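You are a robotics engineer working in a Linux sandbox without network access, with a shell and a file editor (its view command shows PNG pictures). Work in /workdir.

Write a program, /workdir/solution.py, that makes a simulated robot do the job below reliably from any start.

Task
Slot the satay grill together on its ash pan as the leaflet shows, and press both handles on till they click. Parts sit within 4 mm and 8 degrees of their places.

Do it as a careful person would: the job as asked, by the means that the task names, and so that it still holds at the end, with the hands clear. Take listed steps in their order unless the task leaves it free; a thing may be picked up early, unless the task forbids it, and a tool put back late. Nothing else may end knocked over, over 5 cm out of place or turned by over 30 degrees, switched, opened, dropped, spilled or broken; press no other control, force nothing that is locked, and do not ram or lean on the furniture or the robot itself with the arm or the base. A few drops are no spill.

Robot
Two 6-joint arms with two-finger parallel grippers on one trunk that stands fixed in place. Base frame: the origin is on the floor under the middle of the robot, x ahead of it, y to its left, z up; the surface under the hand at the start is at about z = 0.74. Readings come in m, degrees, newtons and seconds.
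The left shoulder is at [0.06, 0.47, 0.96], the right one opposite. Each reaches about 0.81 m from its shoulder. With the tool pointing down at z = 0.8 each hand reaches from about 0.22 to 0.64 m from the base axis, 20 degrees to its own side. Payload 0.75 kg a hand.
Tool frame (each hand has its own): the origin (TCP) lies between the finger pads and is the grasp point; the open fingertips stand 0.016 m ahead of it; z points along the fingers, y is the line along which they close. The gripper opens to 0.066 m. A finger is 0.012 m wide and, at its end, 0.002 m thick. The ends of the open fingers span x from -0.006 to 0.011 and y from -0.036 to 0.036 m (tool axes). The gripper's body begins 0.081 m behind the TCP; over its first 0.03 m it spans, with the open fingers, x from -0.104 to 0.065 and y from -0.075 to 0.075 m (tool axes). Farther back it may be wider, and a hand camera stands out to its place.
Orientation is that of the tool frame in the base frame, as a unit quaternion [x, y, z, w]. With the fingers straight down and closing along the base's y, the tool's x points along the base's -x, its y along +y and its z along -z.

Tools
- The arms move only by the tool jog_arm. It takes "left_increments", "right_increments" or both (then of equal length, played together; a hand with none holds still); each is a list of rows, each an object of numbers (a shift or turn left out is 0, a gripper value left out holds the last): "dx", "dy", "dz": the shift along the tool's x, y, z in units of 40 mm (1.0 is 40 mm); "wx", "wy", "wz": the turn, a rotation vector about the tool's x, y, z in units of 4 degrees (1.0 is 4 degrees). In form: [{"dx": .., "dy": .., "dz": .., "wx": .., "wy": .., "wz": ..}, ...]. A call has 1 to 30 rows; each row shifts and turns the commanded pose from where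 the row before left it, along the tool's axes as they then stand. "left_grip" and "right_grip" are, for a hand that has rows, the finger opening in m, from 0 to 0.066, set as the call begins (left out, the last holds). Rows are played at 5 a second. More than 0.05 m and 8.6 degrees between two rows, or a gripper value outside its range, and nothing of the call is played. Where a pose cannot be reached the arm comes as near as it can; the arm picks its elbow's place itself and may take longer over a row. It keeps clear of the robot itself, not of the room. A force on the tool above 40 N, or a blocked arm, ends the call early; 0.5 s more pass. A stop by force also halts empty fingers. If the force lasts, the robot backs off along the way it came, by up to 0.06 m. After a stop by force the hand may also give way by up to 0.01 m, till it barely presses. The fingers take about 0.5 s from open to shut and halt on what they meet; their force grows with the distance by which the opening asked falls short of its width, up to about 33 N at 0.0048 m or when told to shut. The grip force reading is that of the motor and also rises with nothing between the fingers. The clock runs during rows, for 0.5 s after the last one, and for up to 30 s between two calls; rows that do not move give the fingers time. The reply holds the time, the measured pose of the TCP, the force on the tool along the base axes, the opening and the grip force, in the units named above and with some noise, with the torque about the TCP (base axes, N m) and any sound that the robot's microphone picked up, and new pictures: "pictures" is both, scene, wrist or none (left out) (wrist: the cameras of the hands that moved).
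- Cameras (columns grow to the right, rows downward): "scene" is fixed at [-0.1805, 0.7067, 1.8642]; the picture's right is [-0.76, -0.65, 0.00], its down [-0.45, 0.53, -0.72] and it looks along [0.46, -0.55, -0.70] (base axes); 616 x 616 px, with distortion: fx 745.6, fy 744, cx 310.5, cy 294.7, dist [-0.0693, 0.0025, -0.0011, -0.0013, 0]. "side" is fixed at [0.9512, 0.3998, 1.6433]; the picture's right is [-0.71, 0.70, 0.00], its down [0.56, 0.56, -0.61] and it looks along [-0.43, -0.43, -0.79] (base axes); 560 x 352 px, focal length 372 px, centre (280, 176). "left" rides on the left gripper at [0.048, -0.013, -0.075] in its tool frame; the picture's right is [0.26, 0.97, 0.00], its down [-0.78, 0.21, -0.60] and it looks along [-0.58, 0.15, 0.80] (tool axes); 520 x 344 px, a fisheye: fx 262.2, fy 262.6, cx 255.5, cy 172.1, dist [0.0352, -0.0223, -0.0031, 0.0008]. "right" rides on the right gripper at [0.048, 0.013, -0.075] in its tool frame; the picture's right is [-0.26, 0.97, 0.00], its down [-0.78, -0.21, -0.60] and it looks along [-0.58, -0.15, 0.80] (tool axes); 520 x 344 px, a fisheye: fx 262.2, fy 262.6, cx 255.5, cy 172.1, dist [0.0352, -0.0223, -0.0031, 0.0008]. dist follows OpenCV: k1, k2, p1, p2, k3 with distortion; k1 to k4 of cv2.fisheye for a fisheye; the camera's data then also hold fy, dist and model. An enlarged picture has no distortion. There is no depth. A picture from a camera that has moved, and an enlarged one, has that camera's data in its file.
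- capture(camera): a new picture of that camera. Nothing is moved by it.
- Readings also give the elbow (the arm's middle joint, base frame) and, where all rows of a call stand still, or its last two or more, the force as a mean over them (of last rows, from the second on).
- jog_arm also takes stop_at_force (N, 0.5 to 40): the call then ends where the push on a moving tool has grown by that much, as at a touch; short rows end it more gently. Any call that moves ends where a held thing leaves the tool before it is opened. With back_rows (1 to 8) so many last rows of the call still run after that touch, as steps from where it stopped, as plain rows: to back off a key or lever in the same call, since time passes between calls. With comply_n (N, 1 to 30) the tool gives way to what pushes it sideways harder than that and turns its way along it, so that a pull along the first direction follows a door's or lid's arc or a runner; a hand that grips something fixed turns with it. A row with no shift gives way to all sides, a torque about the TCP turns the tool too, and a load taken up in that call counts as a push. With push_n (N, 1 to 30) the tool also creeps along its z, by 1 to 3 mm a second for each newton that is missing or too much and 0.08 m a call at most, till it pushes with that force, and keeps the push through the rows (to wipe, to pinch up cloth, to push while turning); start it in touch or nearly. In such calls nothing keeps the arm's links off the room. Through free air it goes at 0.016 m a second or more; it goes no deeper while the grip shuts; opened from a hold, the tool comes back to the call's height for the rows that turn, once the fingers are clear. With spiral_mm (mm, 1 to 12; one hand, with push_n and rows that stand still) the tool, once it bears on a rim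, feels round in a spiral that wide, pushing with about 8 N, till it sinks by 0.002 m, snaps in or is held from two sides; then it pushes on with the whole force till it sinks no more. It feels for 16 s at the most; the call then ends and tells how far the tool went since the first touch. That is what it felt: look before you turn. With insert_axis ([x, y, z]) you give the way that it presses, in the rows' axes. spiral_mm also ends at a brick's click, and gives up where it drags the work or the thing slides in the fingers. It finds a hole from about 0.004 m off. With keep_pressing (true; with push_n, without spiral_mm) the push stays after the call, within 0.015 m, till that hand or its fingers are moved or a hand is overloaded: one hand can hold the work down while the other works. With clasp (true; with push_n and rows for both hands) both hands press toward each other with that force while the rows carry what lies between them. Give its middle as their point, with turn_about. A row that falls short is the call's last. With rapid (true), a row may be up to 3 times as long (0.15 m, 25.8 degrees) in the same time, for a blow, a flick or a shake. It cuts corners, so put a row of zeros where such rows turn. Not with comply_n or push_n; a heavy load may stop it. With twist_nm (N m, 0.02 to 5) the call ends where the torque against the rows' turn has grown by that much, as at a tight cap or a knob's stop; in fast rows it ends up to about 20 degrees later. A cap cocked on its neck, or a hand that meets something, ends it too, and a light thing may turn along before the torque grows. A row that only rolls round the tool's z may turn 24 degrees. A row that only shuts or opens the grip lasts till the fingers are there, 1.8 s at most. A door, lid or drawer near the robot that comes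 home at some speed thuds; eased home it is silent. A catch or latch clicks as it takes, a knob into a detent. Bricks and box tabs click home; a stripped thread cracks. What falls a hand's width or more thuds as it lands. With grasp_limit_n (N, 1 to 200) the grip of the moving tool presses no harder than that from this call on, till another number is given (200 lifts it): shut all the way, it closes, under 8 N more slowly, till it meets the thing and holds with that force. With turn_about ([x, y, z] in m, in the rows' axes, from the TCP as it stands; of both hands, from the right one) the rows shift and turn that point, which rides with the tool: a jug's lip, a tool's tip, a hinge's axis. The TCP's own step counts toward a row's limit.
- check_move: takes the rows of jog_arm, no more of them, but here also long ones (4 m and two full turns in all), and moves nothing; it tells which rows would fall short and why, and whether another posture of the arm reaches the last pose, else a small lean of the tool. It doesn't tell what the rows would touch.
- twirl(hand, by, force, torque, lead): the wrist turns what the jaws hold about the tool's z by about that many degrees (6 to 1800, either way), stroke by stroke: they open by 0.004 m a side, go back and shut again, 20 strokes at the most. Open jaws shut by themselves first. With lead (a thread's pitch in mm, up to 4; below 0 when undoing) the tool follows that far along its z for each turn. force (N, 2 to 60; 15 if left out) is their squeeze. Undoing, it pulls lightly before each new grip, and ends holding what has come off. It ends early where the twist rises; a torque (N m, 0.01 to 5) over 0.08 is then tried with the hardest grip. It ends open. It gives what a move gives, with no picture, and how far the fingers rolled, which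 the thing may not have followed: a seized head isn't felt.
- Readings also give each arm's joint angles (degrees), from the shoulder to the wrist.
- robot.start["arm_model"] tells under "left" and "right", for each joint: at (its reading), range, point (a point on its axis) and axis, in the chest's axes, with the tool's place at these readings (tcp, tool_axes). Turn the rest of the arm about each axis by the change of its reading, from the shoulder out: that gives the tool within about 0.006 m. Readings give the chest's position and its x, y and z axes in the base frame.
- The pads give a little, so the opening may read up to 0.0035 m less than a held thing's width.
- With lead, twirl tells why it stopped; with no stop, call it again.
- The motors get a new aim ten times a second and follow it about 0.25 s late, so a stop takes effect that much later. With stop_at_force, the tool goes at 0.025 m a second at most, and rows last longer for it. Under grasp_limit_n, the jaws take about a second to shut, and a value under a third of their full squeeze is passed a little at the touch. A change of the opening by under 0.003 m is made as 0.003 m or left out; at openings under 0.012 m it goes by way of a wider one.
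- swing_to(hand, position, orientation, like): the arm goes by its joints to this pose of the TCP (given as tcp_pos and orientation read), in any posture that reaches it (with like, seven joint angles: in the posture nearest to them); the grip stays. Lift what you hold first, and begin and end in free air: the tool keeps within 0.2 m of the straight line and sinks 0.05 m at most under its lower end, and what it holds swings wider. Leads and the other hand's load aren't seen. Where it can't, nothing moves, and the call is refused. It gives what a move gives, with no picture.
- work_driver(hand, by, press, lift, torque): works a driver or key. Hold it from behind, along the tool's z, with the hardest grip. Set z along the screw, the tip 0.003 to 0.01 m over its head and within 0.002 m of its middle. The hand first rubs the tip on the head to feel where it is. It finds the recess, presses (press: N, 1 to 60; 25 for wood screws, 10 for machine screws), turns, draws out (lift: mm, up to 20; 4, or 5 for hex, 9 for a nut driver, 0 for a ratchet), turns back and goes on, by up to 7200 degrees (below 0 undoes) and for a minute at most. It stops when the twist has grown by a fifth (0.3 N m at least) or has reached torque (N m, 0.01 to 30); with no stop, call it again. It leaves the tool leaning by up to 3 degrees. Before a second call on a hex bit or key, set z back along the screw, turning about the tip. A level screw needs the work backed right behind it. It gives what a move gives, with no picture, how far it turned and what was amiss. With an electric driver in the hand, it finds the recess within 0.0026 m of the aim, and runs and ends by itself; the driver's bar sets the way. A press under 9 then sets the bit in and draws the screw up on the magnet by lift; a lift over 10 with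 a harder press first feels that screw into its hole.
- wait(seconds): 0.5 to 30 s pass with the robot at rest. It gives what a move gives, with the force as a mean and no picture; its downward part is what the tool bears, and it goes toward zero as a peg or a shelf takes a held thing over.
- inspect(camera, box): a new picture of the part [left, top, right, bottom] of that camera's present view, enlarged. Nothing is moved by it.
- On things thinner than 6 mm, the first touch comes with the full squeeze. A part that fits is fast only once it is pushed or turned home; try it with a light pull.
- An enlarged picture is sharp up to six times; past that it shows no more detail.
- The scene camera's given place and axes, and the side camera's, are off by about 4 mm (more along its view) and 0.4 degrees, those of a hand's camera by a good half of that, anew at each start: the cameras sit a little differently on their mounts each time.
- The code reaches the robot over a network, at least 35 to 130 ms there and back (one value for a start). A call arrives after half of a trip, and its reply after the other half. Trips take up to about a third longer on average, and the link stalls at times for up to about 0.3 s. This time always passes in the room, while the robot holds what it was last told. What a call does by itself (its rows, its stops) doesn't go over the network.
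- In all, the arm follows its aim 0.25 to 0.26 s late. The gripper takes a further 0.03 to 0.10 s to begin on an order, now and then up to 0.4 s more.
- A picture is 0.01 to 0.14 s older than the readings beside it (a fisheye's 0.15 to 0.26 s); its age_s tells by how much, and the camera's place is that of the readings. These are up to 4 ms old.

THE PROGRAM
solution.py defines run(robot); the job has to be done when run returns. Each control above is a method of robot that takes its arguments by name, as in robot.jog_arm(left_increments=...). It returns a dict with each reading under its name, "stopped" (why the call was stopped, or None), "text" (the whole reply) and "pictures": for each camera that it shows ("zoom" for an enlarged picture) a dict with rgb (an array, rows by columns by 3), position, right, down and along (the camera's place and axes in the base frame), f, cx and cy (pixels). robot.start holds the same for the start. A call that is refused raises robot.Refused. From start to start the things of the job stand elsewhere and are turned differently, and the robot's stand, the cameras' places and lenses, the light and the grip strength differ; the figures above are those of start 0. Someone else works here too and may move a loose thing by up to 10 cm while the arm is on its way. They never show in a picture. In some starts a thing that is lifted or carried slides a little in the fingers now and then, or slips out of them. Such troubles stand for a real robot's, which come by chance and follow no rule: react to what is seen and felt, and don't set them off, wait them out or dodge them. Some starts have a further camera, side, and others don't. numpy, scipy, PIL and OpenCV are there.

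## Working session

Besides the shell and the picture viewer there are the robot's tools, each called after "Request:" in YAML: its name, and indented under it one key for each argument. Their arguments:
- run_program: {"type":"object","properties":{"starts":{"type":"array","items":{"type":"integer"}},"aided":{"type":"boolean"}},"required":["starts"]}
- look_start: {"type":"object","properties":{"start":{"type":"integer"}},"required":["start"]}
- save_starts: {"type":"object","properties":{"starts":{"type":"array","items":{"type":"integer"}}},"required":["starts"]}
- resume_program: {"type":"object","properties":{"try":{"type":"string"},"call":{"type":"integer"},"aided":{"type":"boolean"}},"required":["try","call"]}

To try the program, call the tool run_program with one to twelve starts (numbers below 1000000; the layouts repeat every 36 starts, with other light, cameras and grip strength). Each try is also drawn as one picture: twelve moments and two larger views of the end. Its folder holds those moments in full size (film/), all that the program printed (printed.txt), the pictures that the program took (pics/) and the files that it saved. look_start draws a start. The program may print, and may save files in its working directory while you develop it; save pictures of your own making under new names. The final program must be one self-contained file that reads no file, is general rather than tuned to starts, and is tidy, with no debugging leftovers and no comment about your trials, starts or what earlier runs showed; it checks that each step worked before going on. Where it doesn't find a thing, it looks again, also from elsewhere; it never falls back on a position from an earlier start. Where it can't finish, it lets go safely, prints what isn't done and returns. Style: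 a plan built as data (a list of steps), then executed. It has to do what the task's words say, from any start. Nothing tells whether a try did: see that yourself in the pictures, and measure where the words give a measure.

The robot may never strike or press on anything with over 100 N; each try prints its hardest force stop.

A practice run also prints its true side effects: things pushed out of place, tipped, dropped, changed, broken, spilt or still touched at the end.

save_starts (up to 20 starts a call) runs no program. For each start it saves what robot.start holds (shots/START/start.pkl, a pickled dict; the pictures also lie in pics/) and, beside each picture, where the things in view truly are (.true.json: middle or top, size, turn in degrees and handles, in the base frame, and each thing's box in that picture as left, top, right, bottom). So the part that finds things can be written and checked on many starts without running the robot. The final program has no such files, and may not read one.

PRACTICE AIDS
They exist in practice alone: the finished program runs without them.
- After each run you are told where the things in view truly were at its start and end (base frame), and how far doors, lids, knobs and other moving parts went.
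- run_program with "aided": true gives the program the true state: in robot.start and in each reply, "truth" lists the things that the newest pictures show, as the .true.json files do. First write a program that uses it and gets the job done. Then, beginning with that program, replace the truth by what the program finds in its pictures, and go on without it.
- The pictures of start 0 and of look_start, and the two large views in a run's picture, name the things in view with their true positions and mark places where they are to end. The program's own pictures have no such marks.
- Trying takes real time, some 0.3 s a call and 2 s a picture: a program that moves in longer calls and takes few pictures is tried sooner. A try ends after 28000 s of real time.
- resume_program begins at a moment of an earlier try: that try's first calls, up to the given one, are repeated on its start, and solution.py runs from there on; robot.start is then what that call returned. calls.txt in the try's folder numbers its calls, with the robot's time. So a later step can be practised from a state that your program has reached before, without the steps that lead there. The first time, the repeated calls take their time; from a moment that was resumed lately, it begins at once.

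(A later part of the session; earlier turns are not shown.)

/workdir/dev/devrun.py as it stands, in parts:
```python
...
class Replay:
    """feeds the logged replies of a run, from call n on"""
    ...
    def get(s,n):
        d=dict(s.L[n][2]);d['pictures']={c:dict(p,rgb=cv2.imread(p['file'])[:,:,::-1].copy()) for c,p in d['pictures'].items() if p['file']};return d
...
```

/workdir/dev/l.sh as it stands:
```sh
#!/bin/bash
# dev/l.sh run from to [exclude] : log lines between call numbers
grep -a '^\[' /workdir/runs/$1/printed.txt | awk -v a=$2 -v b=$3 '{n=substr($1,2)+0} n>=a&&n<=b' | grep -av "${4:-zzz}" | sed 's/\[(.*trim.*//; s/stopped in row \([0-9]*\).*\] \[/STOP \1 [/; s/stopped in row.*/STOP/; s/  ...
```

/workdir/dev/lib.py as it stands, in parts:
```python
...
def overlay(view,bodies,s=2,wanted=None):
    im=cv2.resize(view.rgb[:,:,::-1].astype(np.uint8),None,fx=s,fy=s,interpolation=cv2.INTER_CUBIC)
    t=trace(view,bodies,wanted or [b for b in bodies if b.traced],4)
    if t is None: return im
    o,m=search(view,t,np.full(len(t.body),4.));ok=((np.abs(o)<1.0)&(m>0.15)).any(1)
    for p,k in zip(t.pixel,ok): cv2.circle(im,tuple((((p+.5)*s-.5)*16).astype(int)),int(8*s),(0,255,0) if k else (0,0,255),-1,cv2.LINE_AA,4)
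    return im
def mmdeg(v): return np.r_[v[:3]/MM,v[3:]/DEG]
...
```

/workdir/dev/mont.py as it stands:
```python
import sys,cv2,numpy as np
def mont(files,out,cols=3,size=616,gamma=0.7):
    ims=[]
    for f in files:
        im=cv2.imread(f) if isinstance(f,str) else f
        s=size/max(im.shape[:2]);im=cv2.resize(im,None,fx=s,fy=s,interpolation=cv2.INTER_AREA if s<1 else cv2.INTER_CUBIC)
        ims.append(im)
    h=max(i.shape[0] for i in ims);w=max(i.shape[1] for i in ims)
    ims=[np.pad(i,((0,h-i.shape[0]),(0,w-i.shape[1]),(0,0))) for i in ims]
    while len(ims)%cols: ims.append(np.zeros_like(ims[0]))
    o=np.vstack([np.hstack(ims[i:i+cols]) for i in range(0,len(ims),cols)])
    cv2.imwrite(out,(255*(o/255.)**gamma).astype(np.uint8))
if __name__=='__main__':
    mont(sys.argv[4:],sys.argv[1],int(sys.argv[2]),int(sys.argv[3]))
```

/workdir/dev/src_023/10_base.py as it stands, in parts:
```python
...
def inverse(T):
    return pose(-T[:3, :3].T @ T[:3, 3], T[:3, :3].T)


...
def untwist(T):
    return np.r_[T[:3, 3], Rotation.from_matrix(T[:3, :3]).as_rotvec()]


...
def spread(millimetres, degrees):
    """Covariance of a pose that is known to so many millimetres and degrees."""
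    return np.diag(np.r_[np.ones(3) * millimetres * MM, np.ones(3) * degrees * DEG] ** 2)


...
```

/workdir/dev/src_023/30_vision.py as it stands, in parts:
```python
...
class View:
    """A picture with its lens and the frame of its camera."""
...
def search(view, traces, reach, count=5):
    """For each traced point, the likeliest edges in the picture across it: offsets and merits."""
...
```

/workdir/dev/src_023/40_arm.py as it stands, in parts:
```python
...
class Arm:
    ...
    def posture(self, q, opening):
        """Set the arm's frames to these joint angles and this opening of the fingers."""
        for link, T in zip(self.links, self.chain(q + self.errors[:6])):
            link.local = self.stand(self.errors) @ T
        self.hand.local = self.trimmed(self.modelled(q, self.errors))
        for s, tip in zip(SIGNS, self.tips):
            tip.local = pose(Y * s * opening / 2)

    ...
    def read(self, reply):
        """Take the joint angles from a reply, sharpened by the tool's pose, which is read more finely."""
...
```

```bash
cd /workdir && dev/l.sh 023_start16 445 502 'glide\|travel' 210; echo; dev/l.sh 023_start45 580 603 'glide\|travel' 210; echo; dev/l.sh 023_start50 342 434 'glide\|travel' 210
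```

```text
[446] see bar 45 0.82 [-1.41 -0.4 -0.49 -1.28 -0.06 -0.02] 
[446] PLACED inner left bar 1.5 mm 1.3 deg [-1.39 35.61 84.51]
[446] STEP outer left bar t 665.5
[446] way hand_to_hand 3.9 r#2 c0.5 lean18 at(-35,19) w8/36 s349 n9 | l#51 c0.1 lean40 at(39,18) w8/30 s506 n1 | l#1 c0.8 lean40 at(39,18) w8/36 s522 n59
[451] see bar 37 0.87 [ 0.46 -0.43 -0.29 0.11 0.38 0.6 ] 
[455] grasp right bar 7.0 [-0.38 -0.83 0.5 -0.04 -0.29 -0.14]
[456] REPLY ['STOP 5 [5.1, 1.9, 0.5]
[456] TROUBLE the bar slipped out of the right hand
[458] way hand_to_hand 3.9 r#2 c0.5 lean17 at(-35,19) w8/36 s346 n9 | l#51 c0.1 lean40 at(39,18) w8/30 s506 n1 | l#1 c0.8 lean40 at(39,18) w8/36 s522 n60
[463] see bar 36 0.88 [-1.3 -6.38 0.36 -0.03 -0.22 2.58] 
[463] TROUBLE the bar has moved
[463] way hand_to_hand 3.9 r#2 c0.5 lean18 at(-35,19) w8/36 s343 n9 | l#51 c0.1 lean40 at(39,18) w8/30 s506 n1 | l#1 c0.8 lean40 at(39,18) w8/36 s522 n59
[468] see bar 37 0.85 [ 0.16 0.09 -0.23 0.11 -0.01 0.18] 
[472] grasp right bar 7.0 [-0.36 0.28 -0.53 -0.05 -0.13 0.14]
[473] way hand_to_hand 3.4 l#0 c0.1 lean40 at(39,18) w8/30 s506 n1 | l#1 c0.8 lean40 at(39,18) w8/36 s522 n17
[481] see bar 38 0.92 [-0.16 -0.22 0.7 -0.94 0.02 -0.11] 
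[485] grasp left bar 0.0 [ 0.57 0.02 1.21 -0.3 -0.04 -0.15]
[487] TROUBLE the left hand does not get hold of the bar
[487] way hand_to_hand 3.4 l#0 c0.1 lean40 at(39,18) w8/30 s508 n1 | l#1 c0.8 lean40 at(39,18) w8/36 s523 n16
[495] see bar 38 0.93 [ 0.05 0. -0.11 -0.65 0.08 0.05] 
[499] grasp left bar 0.0 [ 0.87 -0.31 0.75 -0.13 -0.1 0.2 ]
[501] TROUBLE the left hand does not get hold of the bar
[501] way hand_to_hand 3.4 l#0 c0.1 lean40 at(39,18) w8/30 s508 n1 | l#1 c0.8 lean40 at(39,18) w8/36 s523 n17

[582] see bar 37 0.8 [-0.22 0.02 -0.21 0.26 0.02 -0.1 ] 
[586] grasp right bar 7.0 [-1.08 1.02 -1.38 -0.31 -0.35 -0.46]
[587] way directly 0.3 r#0 c0.3 lean8 at(-29,17) w8/36 s558 n1
[590] aim left 4.176493581590465 31 [-0.12 0.21 0.13]
[596] see bar 42 0.35 [ 0.26 -0.1 0.66 -0.02 0.06 0.1 ] 
[596] TROUBLE the bar has slid in the fingers
[596] way directly 0.3 r#0 c0.3 lean8 at(-29,17) w8/36 s558 n1
[598] aim left 3.9679002398850205 31 [-0.12 0.22 0.13]
[602] see bar 41 0.37 [-1.94 -0.26 -0.57 0. 0.18 -0.39] 
[602] TROUBLE the bar has slid in the fingers
[602] way directly 0.7 r#0 c0.7 lean9 at(-27,17) w8/22 s559 n1

[347] see bar 17 1.0 [ 0.23 -0.09 0.06 -0.15 0.15 -0.15] 
[352] grasp right bar 7.199999999999999 [ 0.33 -2.02 1.52 0.34 0.14 -0.01]
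[353] REPLY ['STOP 6 [4.1, 2.0, -0.1]
[353] TROUBLE the bar slipped out of the right hand
[355] way directly 1.6 r#2 c0.9 lean24 at(35,19) w8/36 s533 n4 | r#1 c0.8 lean24 at(35,19) w8/36 s566 n14
[360] see bar 22 1.0 [ 0.76 2.55 -0.17 -0.16 0.14 -0.22] 
[364] grasp right bar 7.199999999999999 [-0.52 -1.51 0.02 0.48 0.09 -0.03]
[365] way directly 0.6 r#1 c0.6 lean24 at(34,19) w8/36 s566 n1
[367] REPLY ['STOP 6 [5.5, 2.2, 1.2]
[367] TROUBLE the bar slipped out of the right hand
[369] way directly 1.6 r#2 c0.9 lean24 at(35,19) w8/36 s535 n4 | r#1 c0.7 lean24 at(35,19) w8/36 s566 n15
[374] see bar 26 0.56 [ 3.22 22.4 -0.03 -0.01 0.19 -11.23] 
[374] TROUBLE the bar has moved
[374] way directly 1.5 r#2 c0.8 lean24 at(-35,19) w8/36 s380 n4 | r#0 c0.7 lean24 at(-35,19) w8/36 s565 n15
[380] see bar 21 0.53 [15.14 -0.93 0.21 -0.04 -1.02 -0.44] 
[380] TROUBLE the bar has moved
[380] way directly 1.4 r#2 c0.8 lean23 at(35,19) w8/36 s543 n3 | r#1 c0.6 lean24 at(35,19) w8/36 s564 n14
[386] see bar 25 0.61 [-1.08 1.11 0.31 -0. 0.35 0.26] 
[390] grasp right bar 6.8 [-1.35 0.42 0.33 -0.32 -0.29 0.15]
[391] way directly 0.6 r#1 c0.6 lean24 at(34,20) w8/36 s566 n1
[394] aim left 4.6984132581507465 31 [-0.12 0.21 0.13]
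[400] see bar 40 0.46 [ 1.62 0.37 0.47 -0.13 0.31 -0.18] 
[401] line [ 1.28 0.72 -0.54 0.23 -0.24 0.4 ]
[402] line [ 1.27 1.16 -3.06 0.31 -0.27 0.11]
[403] line [ 0.83 -0.53 -1.9 0.06 -0.35 -0.01]
[404] down -2 [-0.07 -1.21 -0.68 -0.1 -0.1 0.19] [5.1, 7.6, 6.9]
[412] see bar 35 0.61 [ 3.6 -1.23 -8.79 -7.8 -11.49 -0.52] 
[412] PLACED middle bar 9.4 mm 13.9 deg [-3.62 1.23 76.21]
[412] way directly 1.4 r#2 c0.6 lean37 at(12,17) w8/36 s555 n10 | r#1 c0.8 lean48 at(12,17) w8/36 s536 n21
[417] see bar 23 0.66 [-0.23 -0.3 0.05 -0.06 -0.2 -0.15] 
[421] grasp right bar 6.8 [ 1.54 0.18 -0.39 -0.23 0.36 0.29]
[422] way directly 0.8 r#1 c0.8 lean48 at(13,15) w8/36 s536 n1
[424] aim left 4.668860795055682 31 [-0.12 0.21 0.12]
[428] see bar 42 0.39 [ 0.33 0.27 0.13 -0.25 -0.04 0.06] 
[428] TROUBLE the bar has slid in the fingers
[428] way directly 0.8 r#1 c0.8 lean48 at(13,15) w8/36 s537 n1
[430] aim left 4.6738031423842825 31 [-0.12 0.21 0.12]
[434] see bar 40 0.4 [ 0.58 -0.01 -0.06 -0.25 -0.07 0.02] 
[434] TROUBLE the bar has slid in the fingers
[434] way hand_to_hand 3.5 l#0 c0.3 lean16 at(-53,19) w8/30 s516 n1 | l#65 c0.7 lean16 at(-53,19) w8/36 s446 n53
```

```bash
cd /workdir && python3 - <<'E'
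import cv2,numpy as np
ims=[cv2.imread(f) for f in ('runs/023_start16/o0481_bar.jpg','runs/023_start45/o0596_bar.jpg','runs/023_start50/o0400_bar.jpg')]
print([i.shape for i in ims])
cv2.imwrite('v/m.png',np.vstack([i[:,:1300] for i in ims]))
E
```

```text
[(650, 2600, 3), (650, 2600, 3), (650, 2600, 3)]
```

View /workdir/v/m.png

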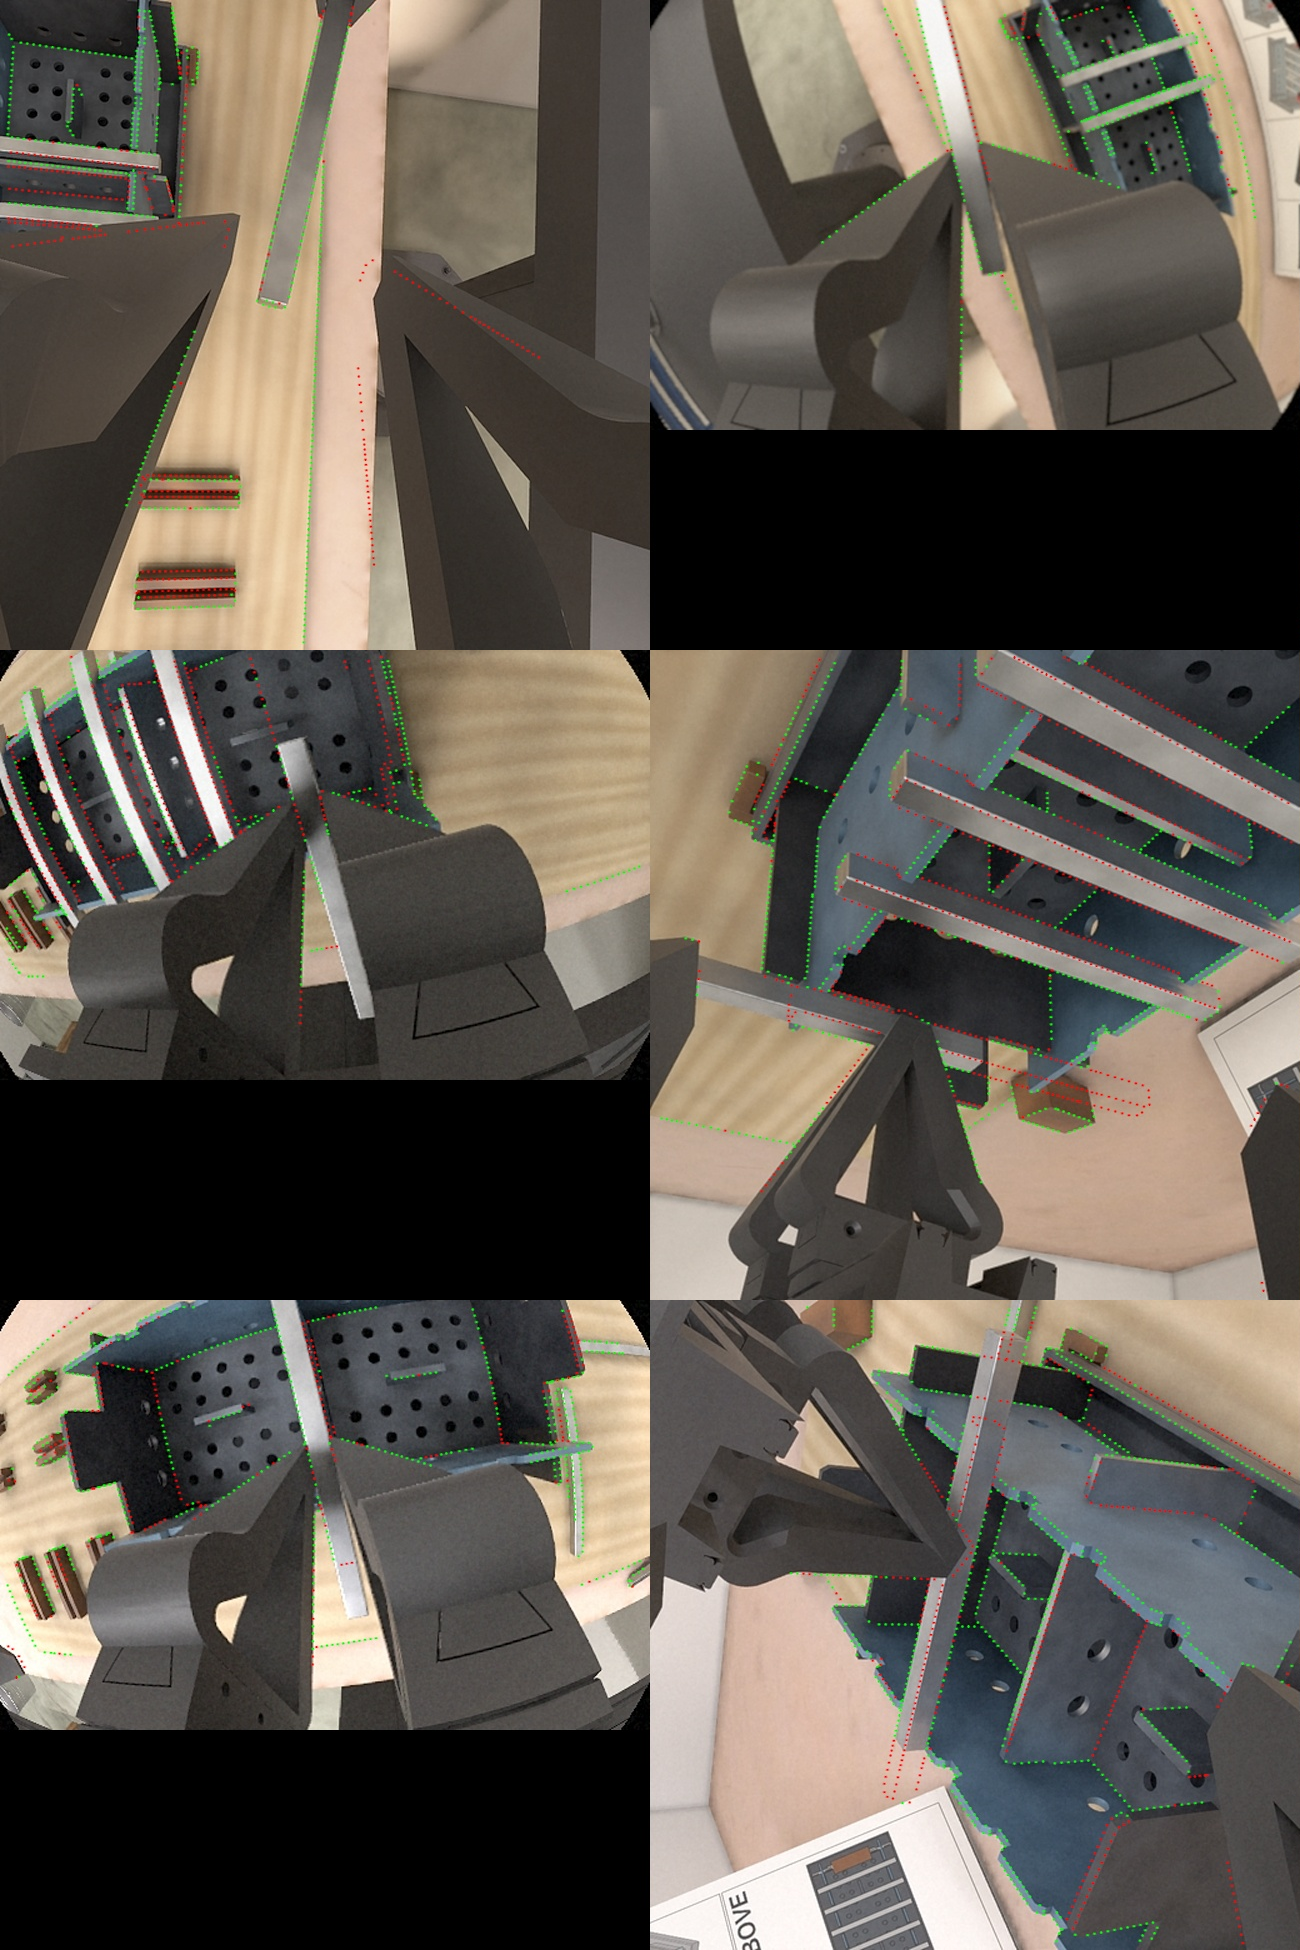

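```bash
cd /workdir; sed -n '/^def cast/,$p' src/30_vision.py; python3 - <<'E'
import cv2,numpy as np
i=cv2.imread('runs/023_start16/o0481_bar.jpg')
cv2.imwrite('v/m.png',i[:,1300:])
E
grep -a "mount\|errors" runs/023_start16/printed.txt; dev/l.sh 023_start16 473 487 zzz 210; grep -a "^\[481" runs/023_start16/printed.txt
```

```text
def cast(bodies, origin, rays):
    """What each ray meets first."""
    n = len(rays)
    hits = Hits(np.full(n, np.inf), np.full(n, -1), np.zeros(n, int), np.zeros(n, int), np.tile(Z, (n, 1)))
    for k, body in enumerate(bodies):
        T = body.pose
        distance, face = body.shape.cast((origin - T[:3, 3]) @ T[:3, :3], rays @ T[:3, :3])
        new = np.flatnonzero(distance < hits.distance)
        hits.distance[new], hits.body[new], hits.face[new] = distance[new], k, face[new]
        hits.material[new] = body.shape.material[face[new] // 6]
        hits.normal[new] = body.shape.normal.reshape(-1, 3)[face[new]] @ T[:3, :3].T
    return hits


def visible(view, bodies, points):
    """Which of these points a view shows, with nothing in front of them."""
    eye = view.frame.pose[:3, 3]
    hits = cast(bodies + view.blinds, eye, unit(points - eye))
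    return view.shows(view.project(points), 12) & (hits.distance > np.linalg.norm(points - eye, axis=1) - 6 * MM)


def outline(view, body, spacing):
    """Points on the edges of a body that face the camera, about spacing pixels apart."""
    shape, T, eye = body.shape, body.pose, view.frame.pose[:3, 3]
    facing = np.einsum("nij,nj->ni", shape.sides, apply(inverse(T), eye) - shape.point) > 0
    k = np.flatnonzero(facing.any(1))
    point = apply(T, shape.point[k])
    pixel = view.project(point)
    along = view.project(point + shape.step[k] @ T[:3, :3].T) - pixel
    pitch = np.linalg.norm(along, axis=1) + 1e-6
    keep = view.shows(pixel, 5) & (shape.index[k] % np.ceil(spacing / pitch) == 0) & (shape.room[k] * pitch > 1.8)
    return shape.edge[k[keep]], point[keep], pixel[keep], unit(along[keep])[:, ::-1] * (1, -1)


def trace(view, bodies, wanted, spacing=7):
    """The model's edges that should show in a view, with the step in colour to expect at each."""
    eye = view.frame.pose[:3, 3]
    outlines = [outline(view, body, spacing) for body in wanted]
    body = np.repeat([bodies.index(b) for b in wanted], [len(o[0]) for o in outlines])
    if not len(body):
        return None
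    edge, point, pixel, across = map(np.concatenate, zip(*outlines))
    probes = pixel[:, None] + across[:, None] * np.array([-3, -0.8, 0.8, 3])[:, None]
    hits = Hits(*(a.reshape(len(body), 4, *a.shape[1:]) for a in cast(bodies + view.blinds, eye, view.rays(probes))))
    distance = np.linalg.norm(point - eye, axis=1)
    scale = view.focal[0] / distance
    ahead = (distance[:, None] - hits.distance[:, 1:3]) / (1.5 * MM + 4 / scale)[:, None]
    own = hits.body[:, 1:3] == body[:, None]
    visible = (own & (ahead > -4)).any(1) & (ahead < np.where(own, 2, 1)).all(1)
    tints = UPRIGHT[hits.material] + np.maximum(hits.normal[..., 2:], 0) * (LEVEL - UPRIGHT)[hits.material]
    step = tints[:, 2] - tints[:, 1]
    stray = np.hypot(STRAYS[hits.material[:, 1]], STRAYS[hits.material[:, 2]])
    crease = hits.material[:, 1] == hits.material[:, 2]
    stray[crease] *= 0.7
    strength = np.linalg.norm(step, axis=1)
    clutter = np.linalg.norm(tints[:, [0, 3]] - tints[:, 1:3], axis=2).max(1)
    weight = np.where(crease, 0.4, 1.0) * np.where(clutter > 0.1, 0.4, 1.0)
    keep = visible & (strength > 0.13) & (clutter < 0.7 * strength)
    slope = np.stack([((view.project(point + 1e-5 * a) - pixel) * across).sum(1) / 1e-5 for a in (X, Y, Z)], 1)
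    traces = Traces(body, edge + 1000 * body, point, slope, pixel, across, scale, step, stray, weight)
    return Traces(*(a[keep] for a in traces)) if keep.any() else None


def search(view, traces, reach, count=5):
    """For each traced point, the likeliest edges in the picture across it: offsets and merits."""
    offsets = np.arange(-int(reach.max()) - 3, int(reach.max()) + 4)
    line = traces.pixel[:, None] + traces.across[:, None] * offsets[:, None]
    along = traces.across[:, None, ::-1] * (1, -1)
    profile = sum(view.colours(line + t * along) for t in (-1.3, 0, 1.3)) / 3
    slope = np.linalg.norm(profile[:, 2:] - profile[:, :-2], axis=2)
    before, here, after = slope[:, :-2], slope[:, 1:-1], slope[:, 2:]
    place = offsets[2:-2] + 0.5 * (after - before) / np.maximum(2 * here - before - after, 1e-6)
    tints = tint(profile)
    step = tints[:, 4:] - tints[:, :-4]
    place += 0.2 * np.clip(step[..., 0], -1.5, 1.5)
    expected = 0.9 * traces.step[:, None]
    misfit = ((step - expected) ** 2 / (traces.stray[:, None] ** 2 + (0.2 * expected) ** 2)).sum(2)
    size = np.linalg.norm(step, axis=2) / np.maximum(0.12, 0.3 * np.linalg.norm(expected, axis=2))
    merit = np.exp(-0.3 * misfit) * size ** 4 / (1 + size ** 4) * here ** 2 / (here ** 2 + 36)
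    merit *= (here > before) & (here >= after) & (np.abs(place) <= reach[:, None]) & view.shows(line[:, 2:-2], 2)
    best = np.argsort(-merit, 1)[:, :count]
    merit = np.take_along_axis(merit, best, 1)
    return np.where(merit > 0, np.take_along_axis(place, best, 1), 0), merit


class Evidence:
    """Edges found near the model's in some views, and how these shift as the free frames move."""

    def __init__(self, views, bodies, free, covariance, wanted):
        self.bodies, columns = bodies, []
        for number, view in enumerate(views):
            riders = view.frame.lineage()
            signs = np.array([[int(f in b.lineage()) - int(f in riders) for f in free] for b in bodies])
            moving = [b for b, s in zip(bodies, signs) if b in wanted and s.any()]
            traces = trace(view, bodies, moving) if moving else None
            if traces is None:
                continue
            J = np.hstack([signs[traces.body, k, None] * np.c_[
                traces.slope @ T[:3, :3], np.cross(traces.point - T[:3, 3], traces.slope) @ T[:3, :3]]
                for k, T in enumerate(f.pose for f in free)])
            noise = np.hypot(0.45, 0.2 * MM * traces.scale)
            reach = np.minimum(3 * np.sqrt(((J @ covariance) * J).sum(1)) + 2 + 3 * noise, 70)
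            _, group, size = np.unique(traces.edge, return_inverse=True, return_counts=True)
            weight = traces.weight / (1 + size[group] / 6)
            columns.append((J, *search(view, traces, reach), noise, weight, traces.body, np.full(len(J), number)))
        if not columns:
            columns = [(np.zeros((0, 6 * len(free))), *np.zeros((2, 0, 5)), *np.zeros((4, 0)))]
        self.J, self.offset, self.merit, self.noise, self.weight, self.body, self.view = \
            map(np.concatenate, zip(*columns))

    def support(self, motion, blur):
        miss = self.offset - (self.J @ motion)[:, None]
        return self.merit * np.exp(-0.5 * miss ** 2 / (2 * self.noise ** 2 + blur ** 2)[:, None])

    def settle(self, motion, centre, information, blurs):
        """Climb from a motion to the nearest best one. Gives its score, it, and its information."""
        for blur in blurs:
            support = 12 * self.support(motion, blur)
            share = support / (1 + support.sum(1, keepdims=True))
            weight = self.weight / (self.noise ** 2 + blur ** 2)
            total = information + (self.J.T * (weight * share.sum(1))) @ self.J
            motion = np.linalg.solve(total, information @ centre + self.J.T @ (weight * (share * self.offset).sum(1)))
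        score = self.weight @ np.log1p(12 * self.support(motion, blurs[-1]).max(1))
        return score - 0.5 * (motion - centre) @ information @ (motion - centre), motion, total

    def agreement(self, motion, chosen):
        """How much edge should show among the chosen points, and the share of it that does."""
        weight = self.weight[chosen]
        found = np.minimum(self.support(motion, 0.5)[chosen].max(1) / 0.25, 1)
        return weight.sum(), float(weight @ found / max(weight.sum(), 1e-6))


def fit(views, bodies, free, wanted=None, guesses=12, rounds=3):
    """Move the free frames, within their doubt, till the edges of the wanted bodies match the views."""
    wanted = [b for b in (bodies if wanted is None else wanted) if b.traced]
    origins = [f.local for f in free]
    prior = block_diag(*(f.doubt for f in free))
    information, covariance = np.linalg.inv(prior), prior
    random = np.random.default_rng(0)
    for stage in range(rounds):
        evidence = Evidence(views, bodies, free, covariance, wanted)
        centre = np.concatenate([untwist(inverse(f.local) @ T) for f, T in zip(free, origins)])
        sway = np.sqrt(np.median(np.r_[((evidence.J @ covariance) * evidence.J).sum(1), 1]))
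        starts = [(np.zeros(len(centre)), min(sway, 12))]
        if stage == 0:
            draws = random.standard_normal((guesses, len(centre))) @ np.linalg.cholesky(prior).T
            starts += [(draw, min(sway / 2, 8)) for draw in draws]
        tries = [evidence.settle(start, centre, information, np.geomspace(max(blur, 1), 0.7, 8))
                 for start, blur in starts]
        score, motion, total = evidence.settle(max(tries, key=lambda t: t[0])[1], centre, information, [0.5, 0, 0])
        for frame, part in zip(free, motion.reshape(-1, 6)):
            frame.local = frame.local @ twist(part)
        posterior = np.linalg.inv(total)
        covariance = 2 * posterior + 0.01 * prior
        if np.abs(evidence.J @ motion).max(initial=0) < 4:
            break
    for k, frame in enumerate(free):
        frame.doubt = posterior[6 * k:6 * k + 6, 6 * k:6 * k + 6]
    for body in wanted:
        body.seen, body.match = evidence.agreement(motion, evidence.body == bodies.index(body))
    for k, view in enumerate(views):
        view.seen, view.match = evidence.agreement(motion, evidence.view == k)
    return score


def camera_pose(picture):
    axes = np.array([picture["right"], picture["down"], picture["along"]]).T
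    return pose(picture["position"], Rotation.from_matrix(axes).as_matrix())


[22 37s] mount left [ 46.   -10.74 -76.38] [0.48, 0.08, 0.11, 0.36, 0.27, 0.37]
[22 40s] errors [-0.21 -0.46 -0.13  1.97 -0.36 -0.86] [ 9.61  0.8  -7.97 -0.24  0.3   0.01] [-2.13 -1.68  1.26 -0.25  0.25  0.01]
[35 61s] mount right [ 47.39  11.29 -72.16] [0.94, 0.96, 0.84, 0.91, 0.96, 0.9]
[35 62s] errors [-0.62  0.11  0.21  1.22  0.95 -0.66] [ 8.27 -1.    2.29 -0.06 -0.11 -0.03] [ 0.19  0.26  0.12 -0.01 -0.03 -0.  ]
[473] way hand_to_hand 3.4 l#0 c0.1 lean40 at(39,18) w8/30 s506 n1 | l#1 c0.8 lean40 at(39,18) w8/36 s522 n17
[474] travel right 26 err [-0.27 -0.29 0.39 0.28 -0.01 -0.4 ]
[476] travel left 22 err [-0.08 0.03 0.26 -0.13 -0.51 -0.3 ]
[481] see bar 38 0.92 [-0.16 -0.22 0.7 -0.94 0.02 -0.11] 
[482] glide left 1 miss 1.74 mm 0.16 deg 
[484] glide left 1 miss 1.54 mm 0.28 deg 
[485] grasp left bar 0.0 [ 0.57 0.02 1.21 -0.3 -0.04 -0.15]
[487] TROUBLE the left hand does not get hold of the bar
[487] way hand_to_hand 3.4 l#0 c0.1 lean40 at(39,18) w8/30 s508 n1 | l#1 c0.8 lean40 at(39,18) w8/36 s523 n16
[481 1089s]   see bar 38 0.92 [-0.16 -0.22  0.7  -0.94  0.02 -0.11] [(149, 0.69), (87, 0.9), (236, 0.8), (194, 0.82)] trim [ 0.11 -0.65 -0.57] [ 0.26 -0.3   0.19]
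```

View /workdir/v/m.png

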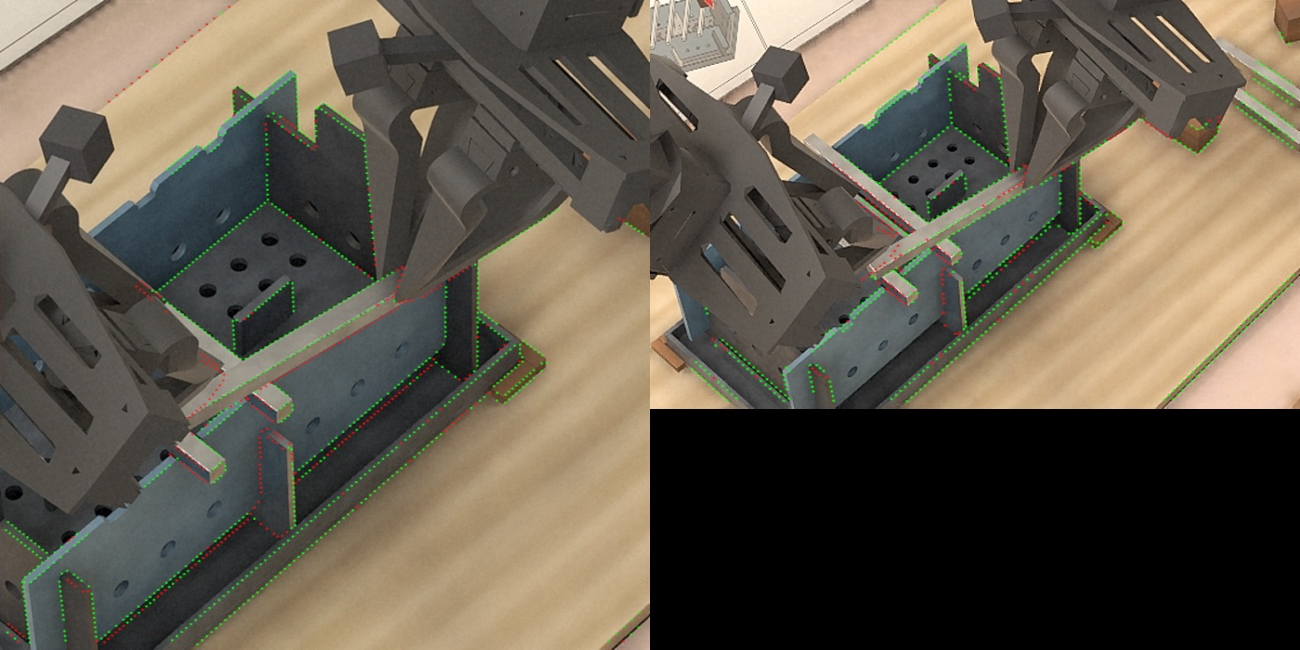

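```bash
cd /workdir; grep -a "mount" runs/02[123]*/printed.txt runs/017*/printed.txt | python3 -c "
import sys,re,numpy as np
R=[]
for l in sys.stdin:
    m=re.search(r'runs/(\w+)/.*mount (\w+) \[(.*?)\] (\[.*\])',l);R.append((round(np.mean(eval(m[4])),2),m[1],m[2],m[3],m[4]))
for r in sorted(R)[:8]: print(*r)
print(len(R))
for r in R:
    if 'start16' in r[1]: print(*r)
for h in('left','right'):
    P=np.array([[float(x) for x in r[3].split()] for r in R if r[2]==h and r[0]>.7]);print(h,P.mean(0).round(2),P.std(0).round(2))
"; sed -n '/^class Frame/,/^def \|^class [A-EG-Z]/p' src/20_shapes.py src/30_vision.py | head -50; sed -n 1,30p src/30_vision.py
```

```text
0.28 023_start16 left  46.   -10.74 -76.38 [0.48, 0.08, 0.11, 0.36, 0.27, 0.37]
0.48 022_start16 left  45.08 -12.87 -78.5  [0.58, 0.3, 0.49, 0.49, 0.48, 0.57]
0.87 017_start6 left  50.67 -12.25 -76.9  [0.86, 0.95, 0.79, 0.9, 0.8, 0.91]
0.87 021_start14 left  52.06 -13.71 -80.72 [0.75, 0.95, 0.91, 0.96, 0.8, 0.82]
0.87 021_start4 left  48.91 -15.02 -76.78 [0.77, 0.9, 0.85, 0.91, 0.85, 0.93]
0.87 021_start6 left  50.64 -12.34 -76.88 [0.85, 0.94, 0.83, 0.94, 0.77, 0.9]
0.87 022_start6 left  50.64 -12.25 -76.91 [0.84, 0.95, 0.81, 0.91, 0.76, 0.92]
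0.88 017_start1 left  45.35 -11.34 -73.29 [0.75, 0.89, 0.85, 0.94, 0.86, 0.98]
80
0.48 022_start16 left  45.08 -12.87 -78.5  [0.58, 0.3, 0.49, 0.49, 0.48, 0.57]
0.92 022_start16 right  47.4   11.28 -72.16 [0.94, 0.96, 0.85, 0.9, 0.97, 0.91]
0.28 023_start16 left  46.   -10.74 -76.38 [0.48, 0.08, 0.11, 0.36, 0.27, 0.37]
0.92 023_start16 right  47.39  11.29 -72.16 [0.94, 0.96, 0.84, 0.91, 0.96, 0.9]
left [ 47.99 -13.37 -75.45] [2.   1.06 2.18]
right [ 47.81  12.91 -74.7 ] [1.56 1.2  2.23]
class Frame:
    """A thing, hand or camera: its pose on its parent, and how unsure that is (None: sure)."""

    def __init__(self, local, parent=None, shape=None, doubt=None, kind=None, traced=True):
        self.local, self.parent, self.shape, self.doubt, self.kind = local, parent, shape, doubt, kind
        self.traced = traced
        self.seen, self.match = 0, 0.0

    @property
    def pose(self):
        return self.local if self.parent is None else self.parent.pose @ self.local

    @pose.setter
    def pose(self, T):
        self.local = T if self.parent is None else inverse(self.parent.pose) @ T

    def lineage(self):
        return [self] + ([] if self.parent is None else self.parent.lineage())

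    def attach(self, parent):
        self.parent, self.pose = parent, self.pose


def tint(rgb):
# ----------------------------------------------------------------------------- seeing

class Frame:
    """A thing, hand or camera: its pose on its parent, and how unsure that is (None: sure)."""

    def __init__(self, local, parent=None, shape=None, doubt=None, kind=None, traced=True):
        self.local, self.parent, self.shape, self.doubt, self.kind = local, parent, shape, doubt, kind
        self.traced = traced
        self.seen, self.match = 0, 0.0

    @property
    def pose(self):
        return self.local if self.parent is None else self.parent.pose @ self.local

    @pose.setter
    def pose(self, T):
        self.local = T if self.parent is None else inverse(self.parent.pose) @ T

    def lineage(self):
        return [self] + ([] if self.parent is None else self.parent.lineage())

    def attach(self, parent):
        self.parent, self.pose = parent, self.pose


def tint(rgb):
    """Log brightness and two log hues; steps in them don't depend on exposure or colour cast."""
    return np.log(np.asarray(rgb, "f") + 6) @ np.array([[1 / 3, 1, -0.5], [1 / 3, 0, 1], [1 / 3, -1, -0.5]], "f")
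```

```bash
cd /workdir && cat > dev/t23.py <<'E'
import sys;sys.path.insert(0,'/workdir/dev')
import lib
from lib import *
def shots_of(run,h):
    r=Replay(run,0);a=Arm(r,h);S=[]
    for i,(n,k,d) in enumerate(r.L[:45]):
        if h+'_width' in d: a.read(d)
        if n=='capture' and k['camera']==h: S.append((a.joints,a.opening,View(r.get(i)['pictures'][h],a.camera)))
    return a,S[:6]
if __name__=='__main__':
    a,S=shots_of('023_start16','left');T0=a.camera.local;print(T0[:3,3]/MM)
    for g,sp in((12,(2,.25)),(100,(2,.25)),(100,(3,.4))):
        for q,o,v in S:
            a.posture(q,o);a.camera.local=T0;a.camera.doubt=spread(*sp);t=time.time();s=fit([v],a.gripper,[a.camera],guesses=g,rounds=5)
            print(g,sp,o,round(s),round(v.seen),round(v.match,2),mmdeg(untwist(inverse(T0)@a.camera.local)),round(time.time()-t,2))
    a.camera.local=T0;ims=[]
    for q,o,v in S: a.posture(q,o);ims.append(overlay(v,a.gripper,1))
    mont(ims,'/workdir/v/m.png',3,520,.75)
E
python3 dev/t23.py
```

```text
[ 48.71 -12.35 -74.38]
12 (2, 0.25) 0.0659 16 20 0.42 [ 0.84  3.68  0.37 -0.11 -0.03 -0.29] 0.01
12 (2, 0.25) 0.04 15 21 0.36 [-0.1   2.37  0.09 -0.04 -0.08 -0.22] 0.01
12 (2, 0.25) 0.0198 17 21 0.4 [-0.49  0.38 -0.09  0.04 -0.06 -0.07] 0.01
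12 (2, 0.25) 0.0656 15 21 0.45 [-5.94 -0.47  0.79 -0.12 -0.2  -0.05] 0.01
12 (2, 0.25) 0.0298 21 22 0.66 [-0.37  4.49  6.09 -0.05 -0.25  0.6 ] 0.01
12 (2, 0.25) 0.0656 14 21 0.35 [1.64 3.03 0.03 0.07 0.05 0.1 ] 0.01
100 (2, 0.25) 0.0659 28 23 0.77 [-2.47  3.59  7.78 -0.13  0.01  0.01] 0.03
100 (2, 0.25) 0.04 36 22 0.94 [-2.68  3.63  7.72 -0.01 -0.02 -0.09] 0.03
100 (2, 0.25) 0.0198 25 21 0.74 [-2.67  4.12  6.15  0.01 -0.05 -0.07] 0.03
100 (2, 0.25) 0.0656 39 24 0.95 [-2.67  3.27  8.6  -0.1  -0.01 -0.11] 0.03
100 (2, 0.25) 0.0298 33 22 0.88 [-2.73  3.9   6.7  -0.03 -0.02 -0.11] 0.03
100 (2, 0.25) 0.0656 38 24 0.9 [-2.71  3.56  8.22  0.02  0.03 -0.09] 0.03
100 (3, 0.4) 0.0659 34 23 0.78 [-2.67  3.44  8.05 -0.16  0.1   0.01] 0.03
100 (3, 0.4) 0.04 42 22 0.94 [-2.82  3.55  7.92 -0.01  0.07 -0.1 ] 0.03
100 (3, 0.4) 0.0198 30 21 0.8 [-2.78  3.8   7.45  0.11  0.02 -0.14] 0.03
100 (3, 0.4) 0.0656 46 24 0.95 [-2.72  3.19  8.68 -0.14  0.01 -0.12] 0.03
100 (3, 0.4) 0.0298 38 22 0.88 [-2.81  3.78  7.09 -0.03  0.02 -0.15] 0.03
100 (3, 0.4) 0.0656 44 24 0.9 [-2.82  3.53  8.34  0.04  0.09 -0.08] 0.03
```

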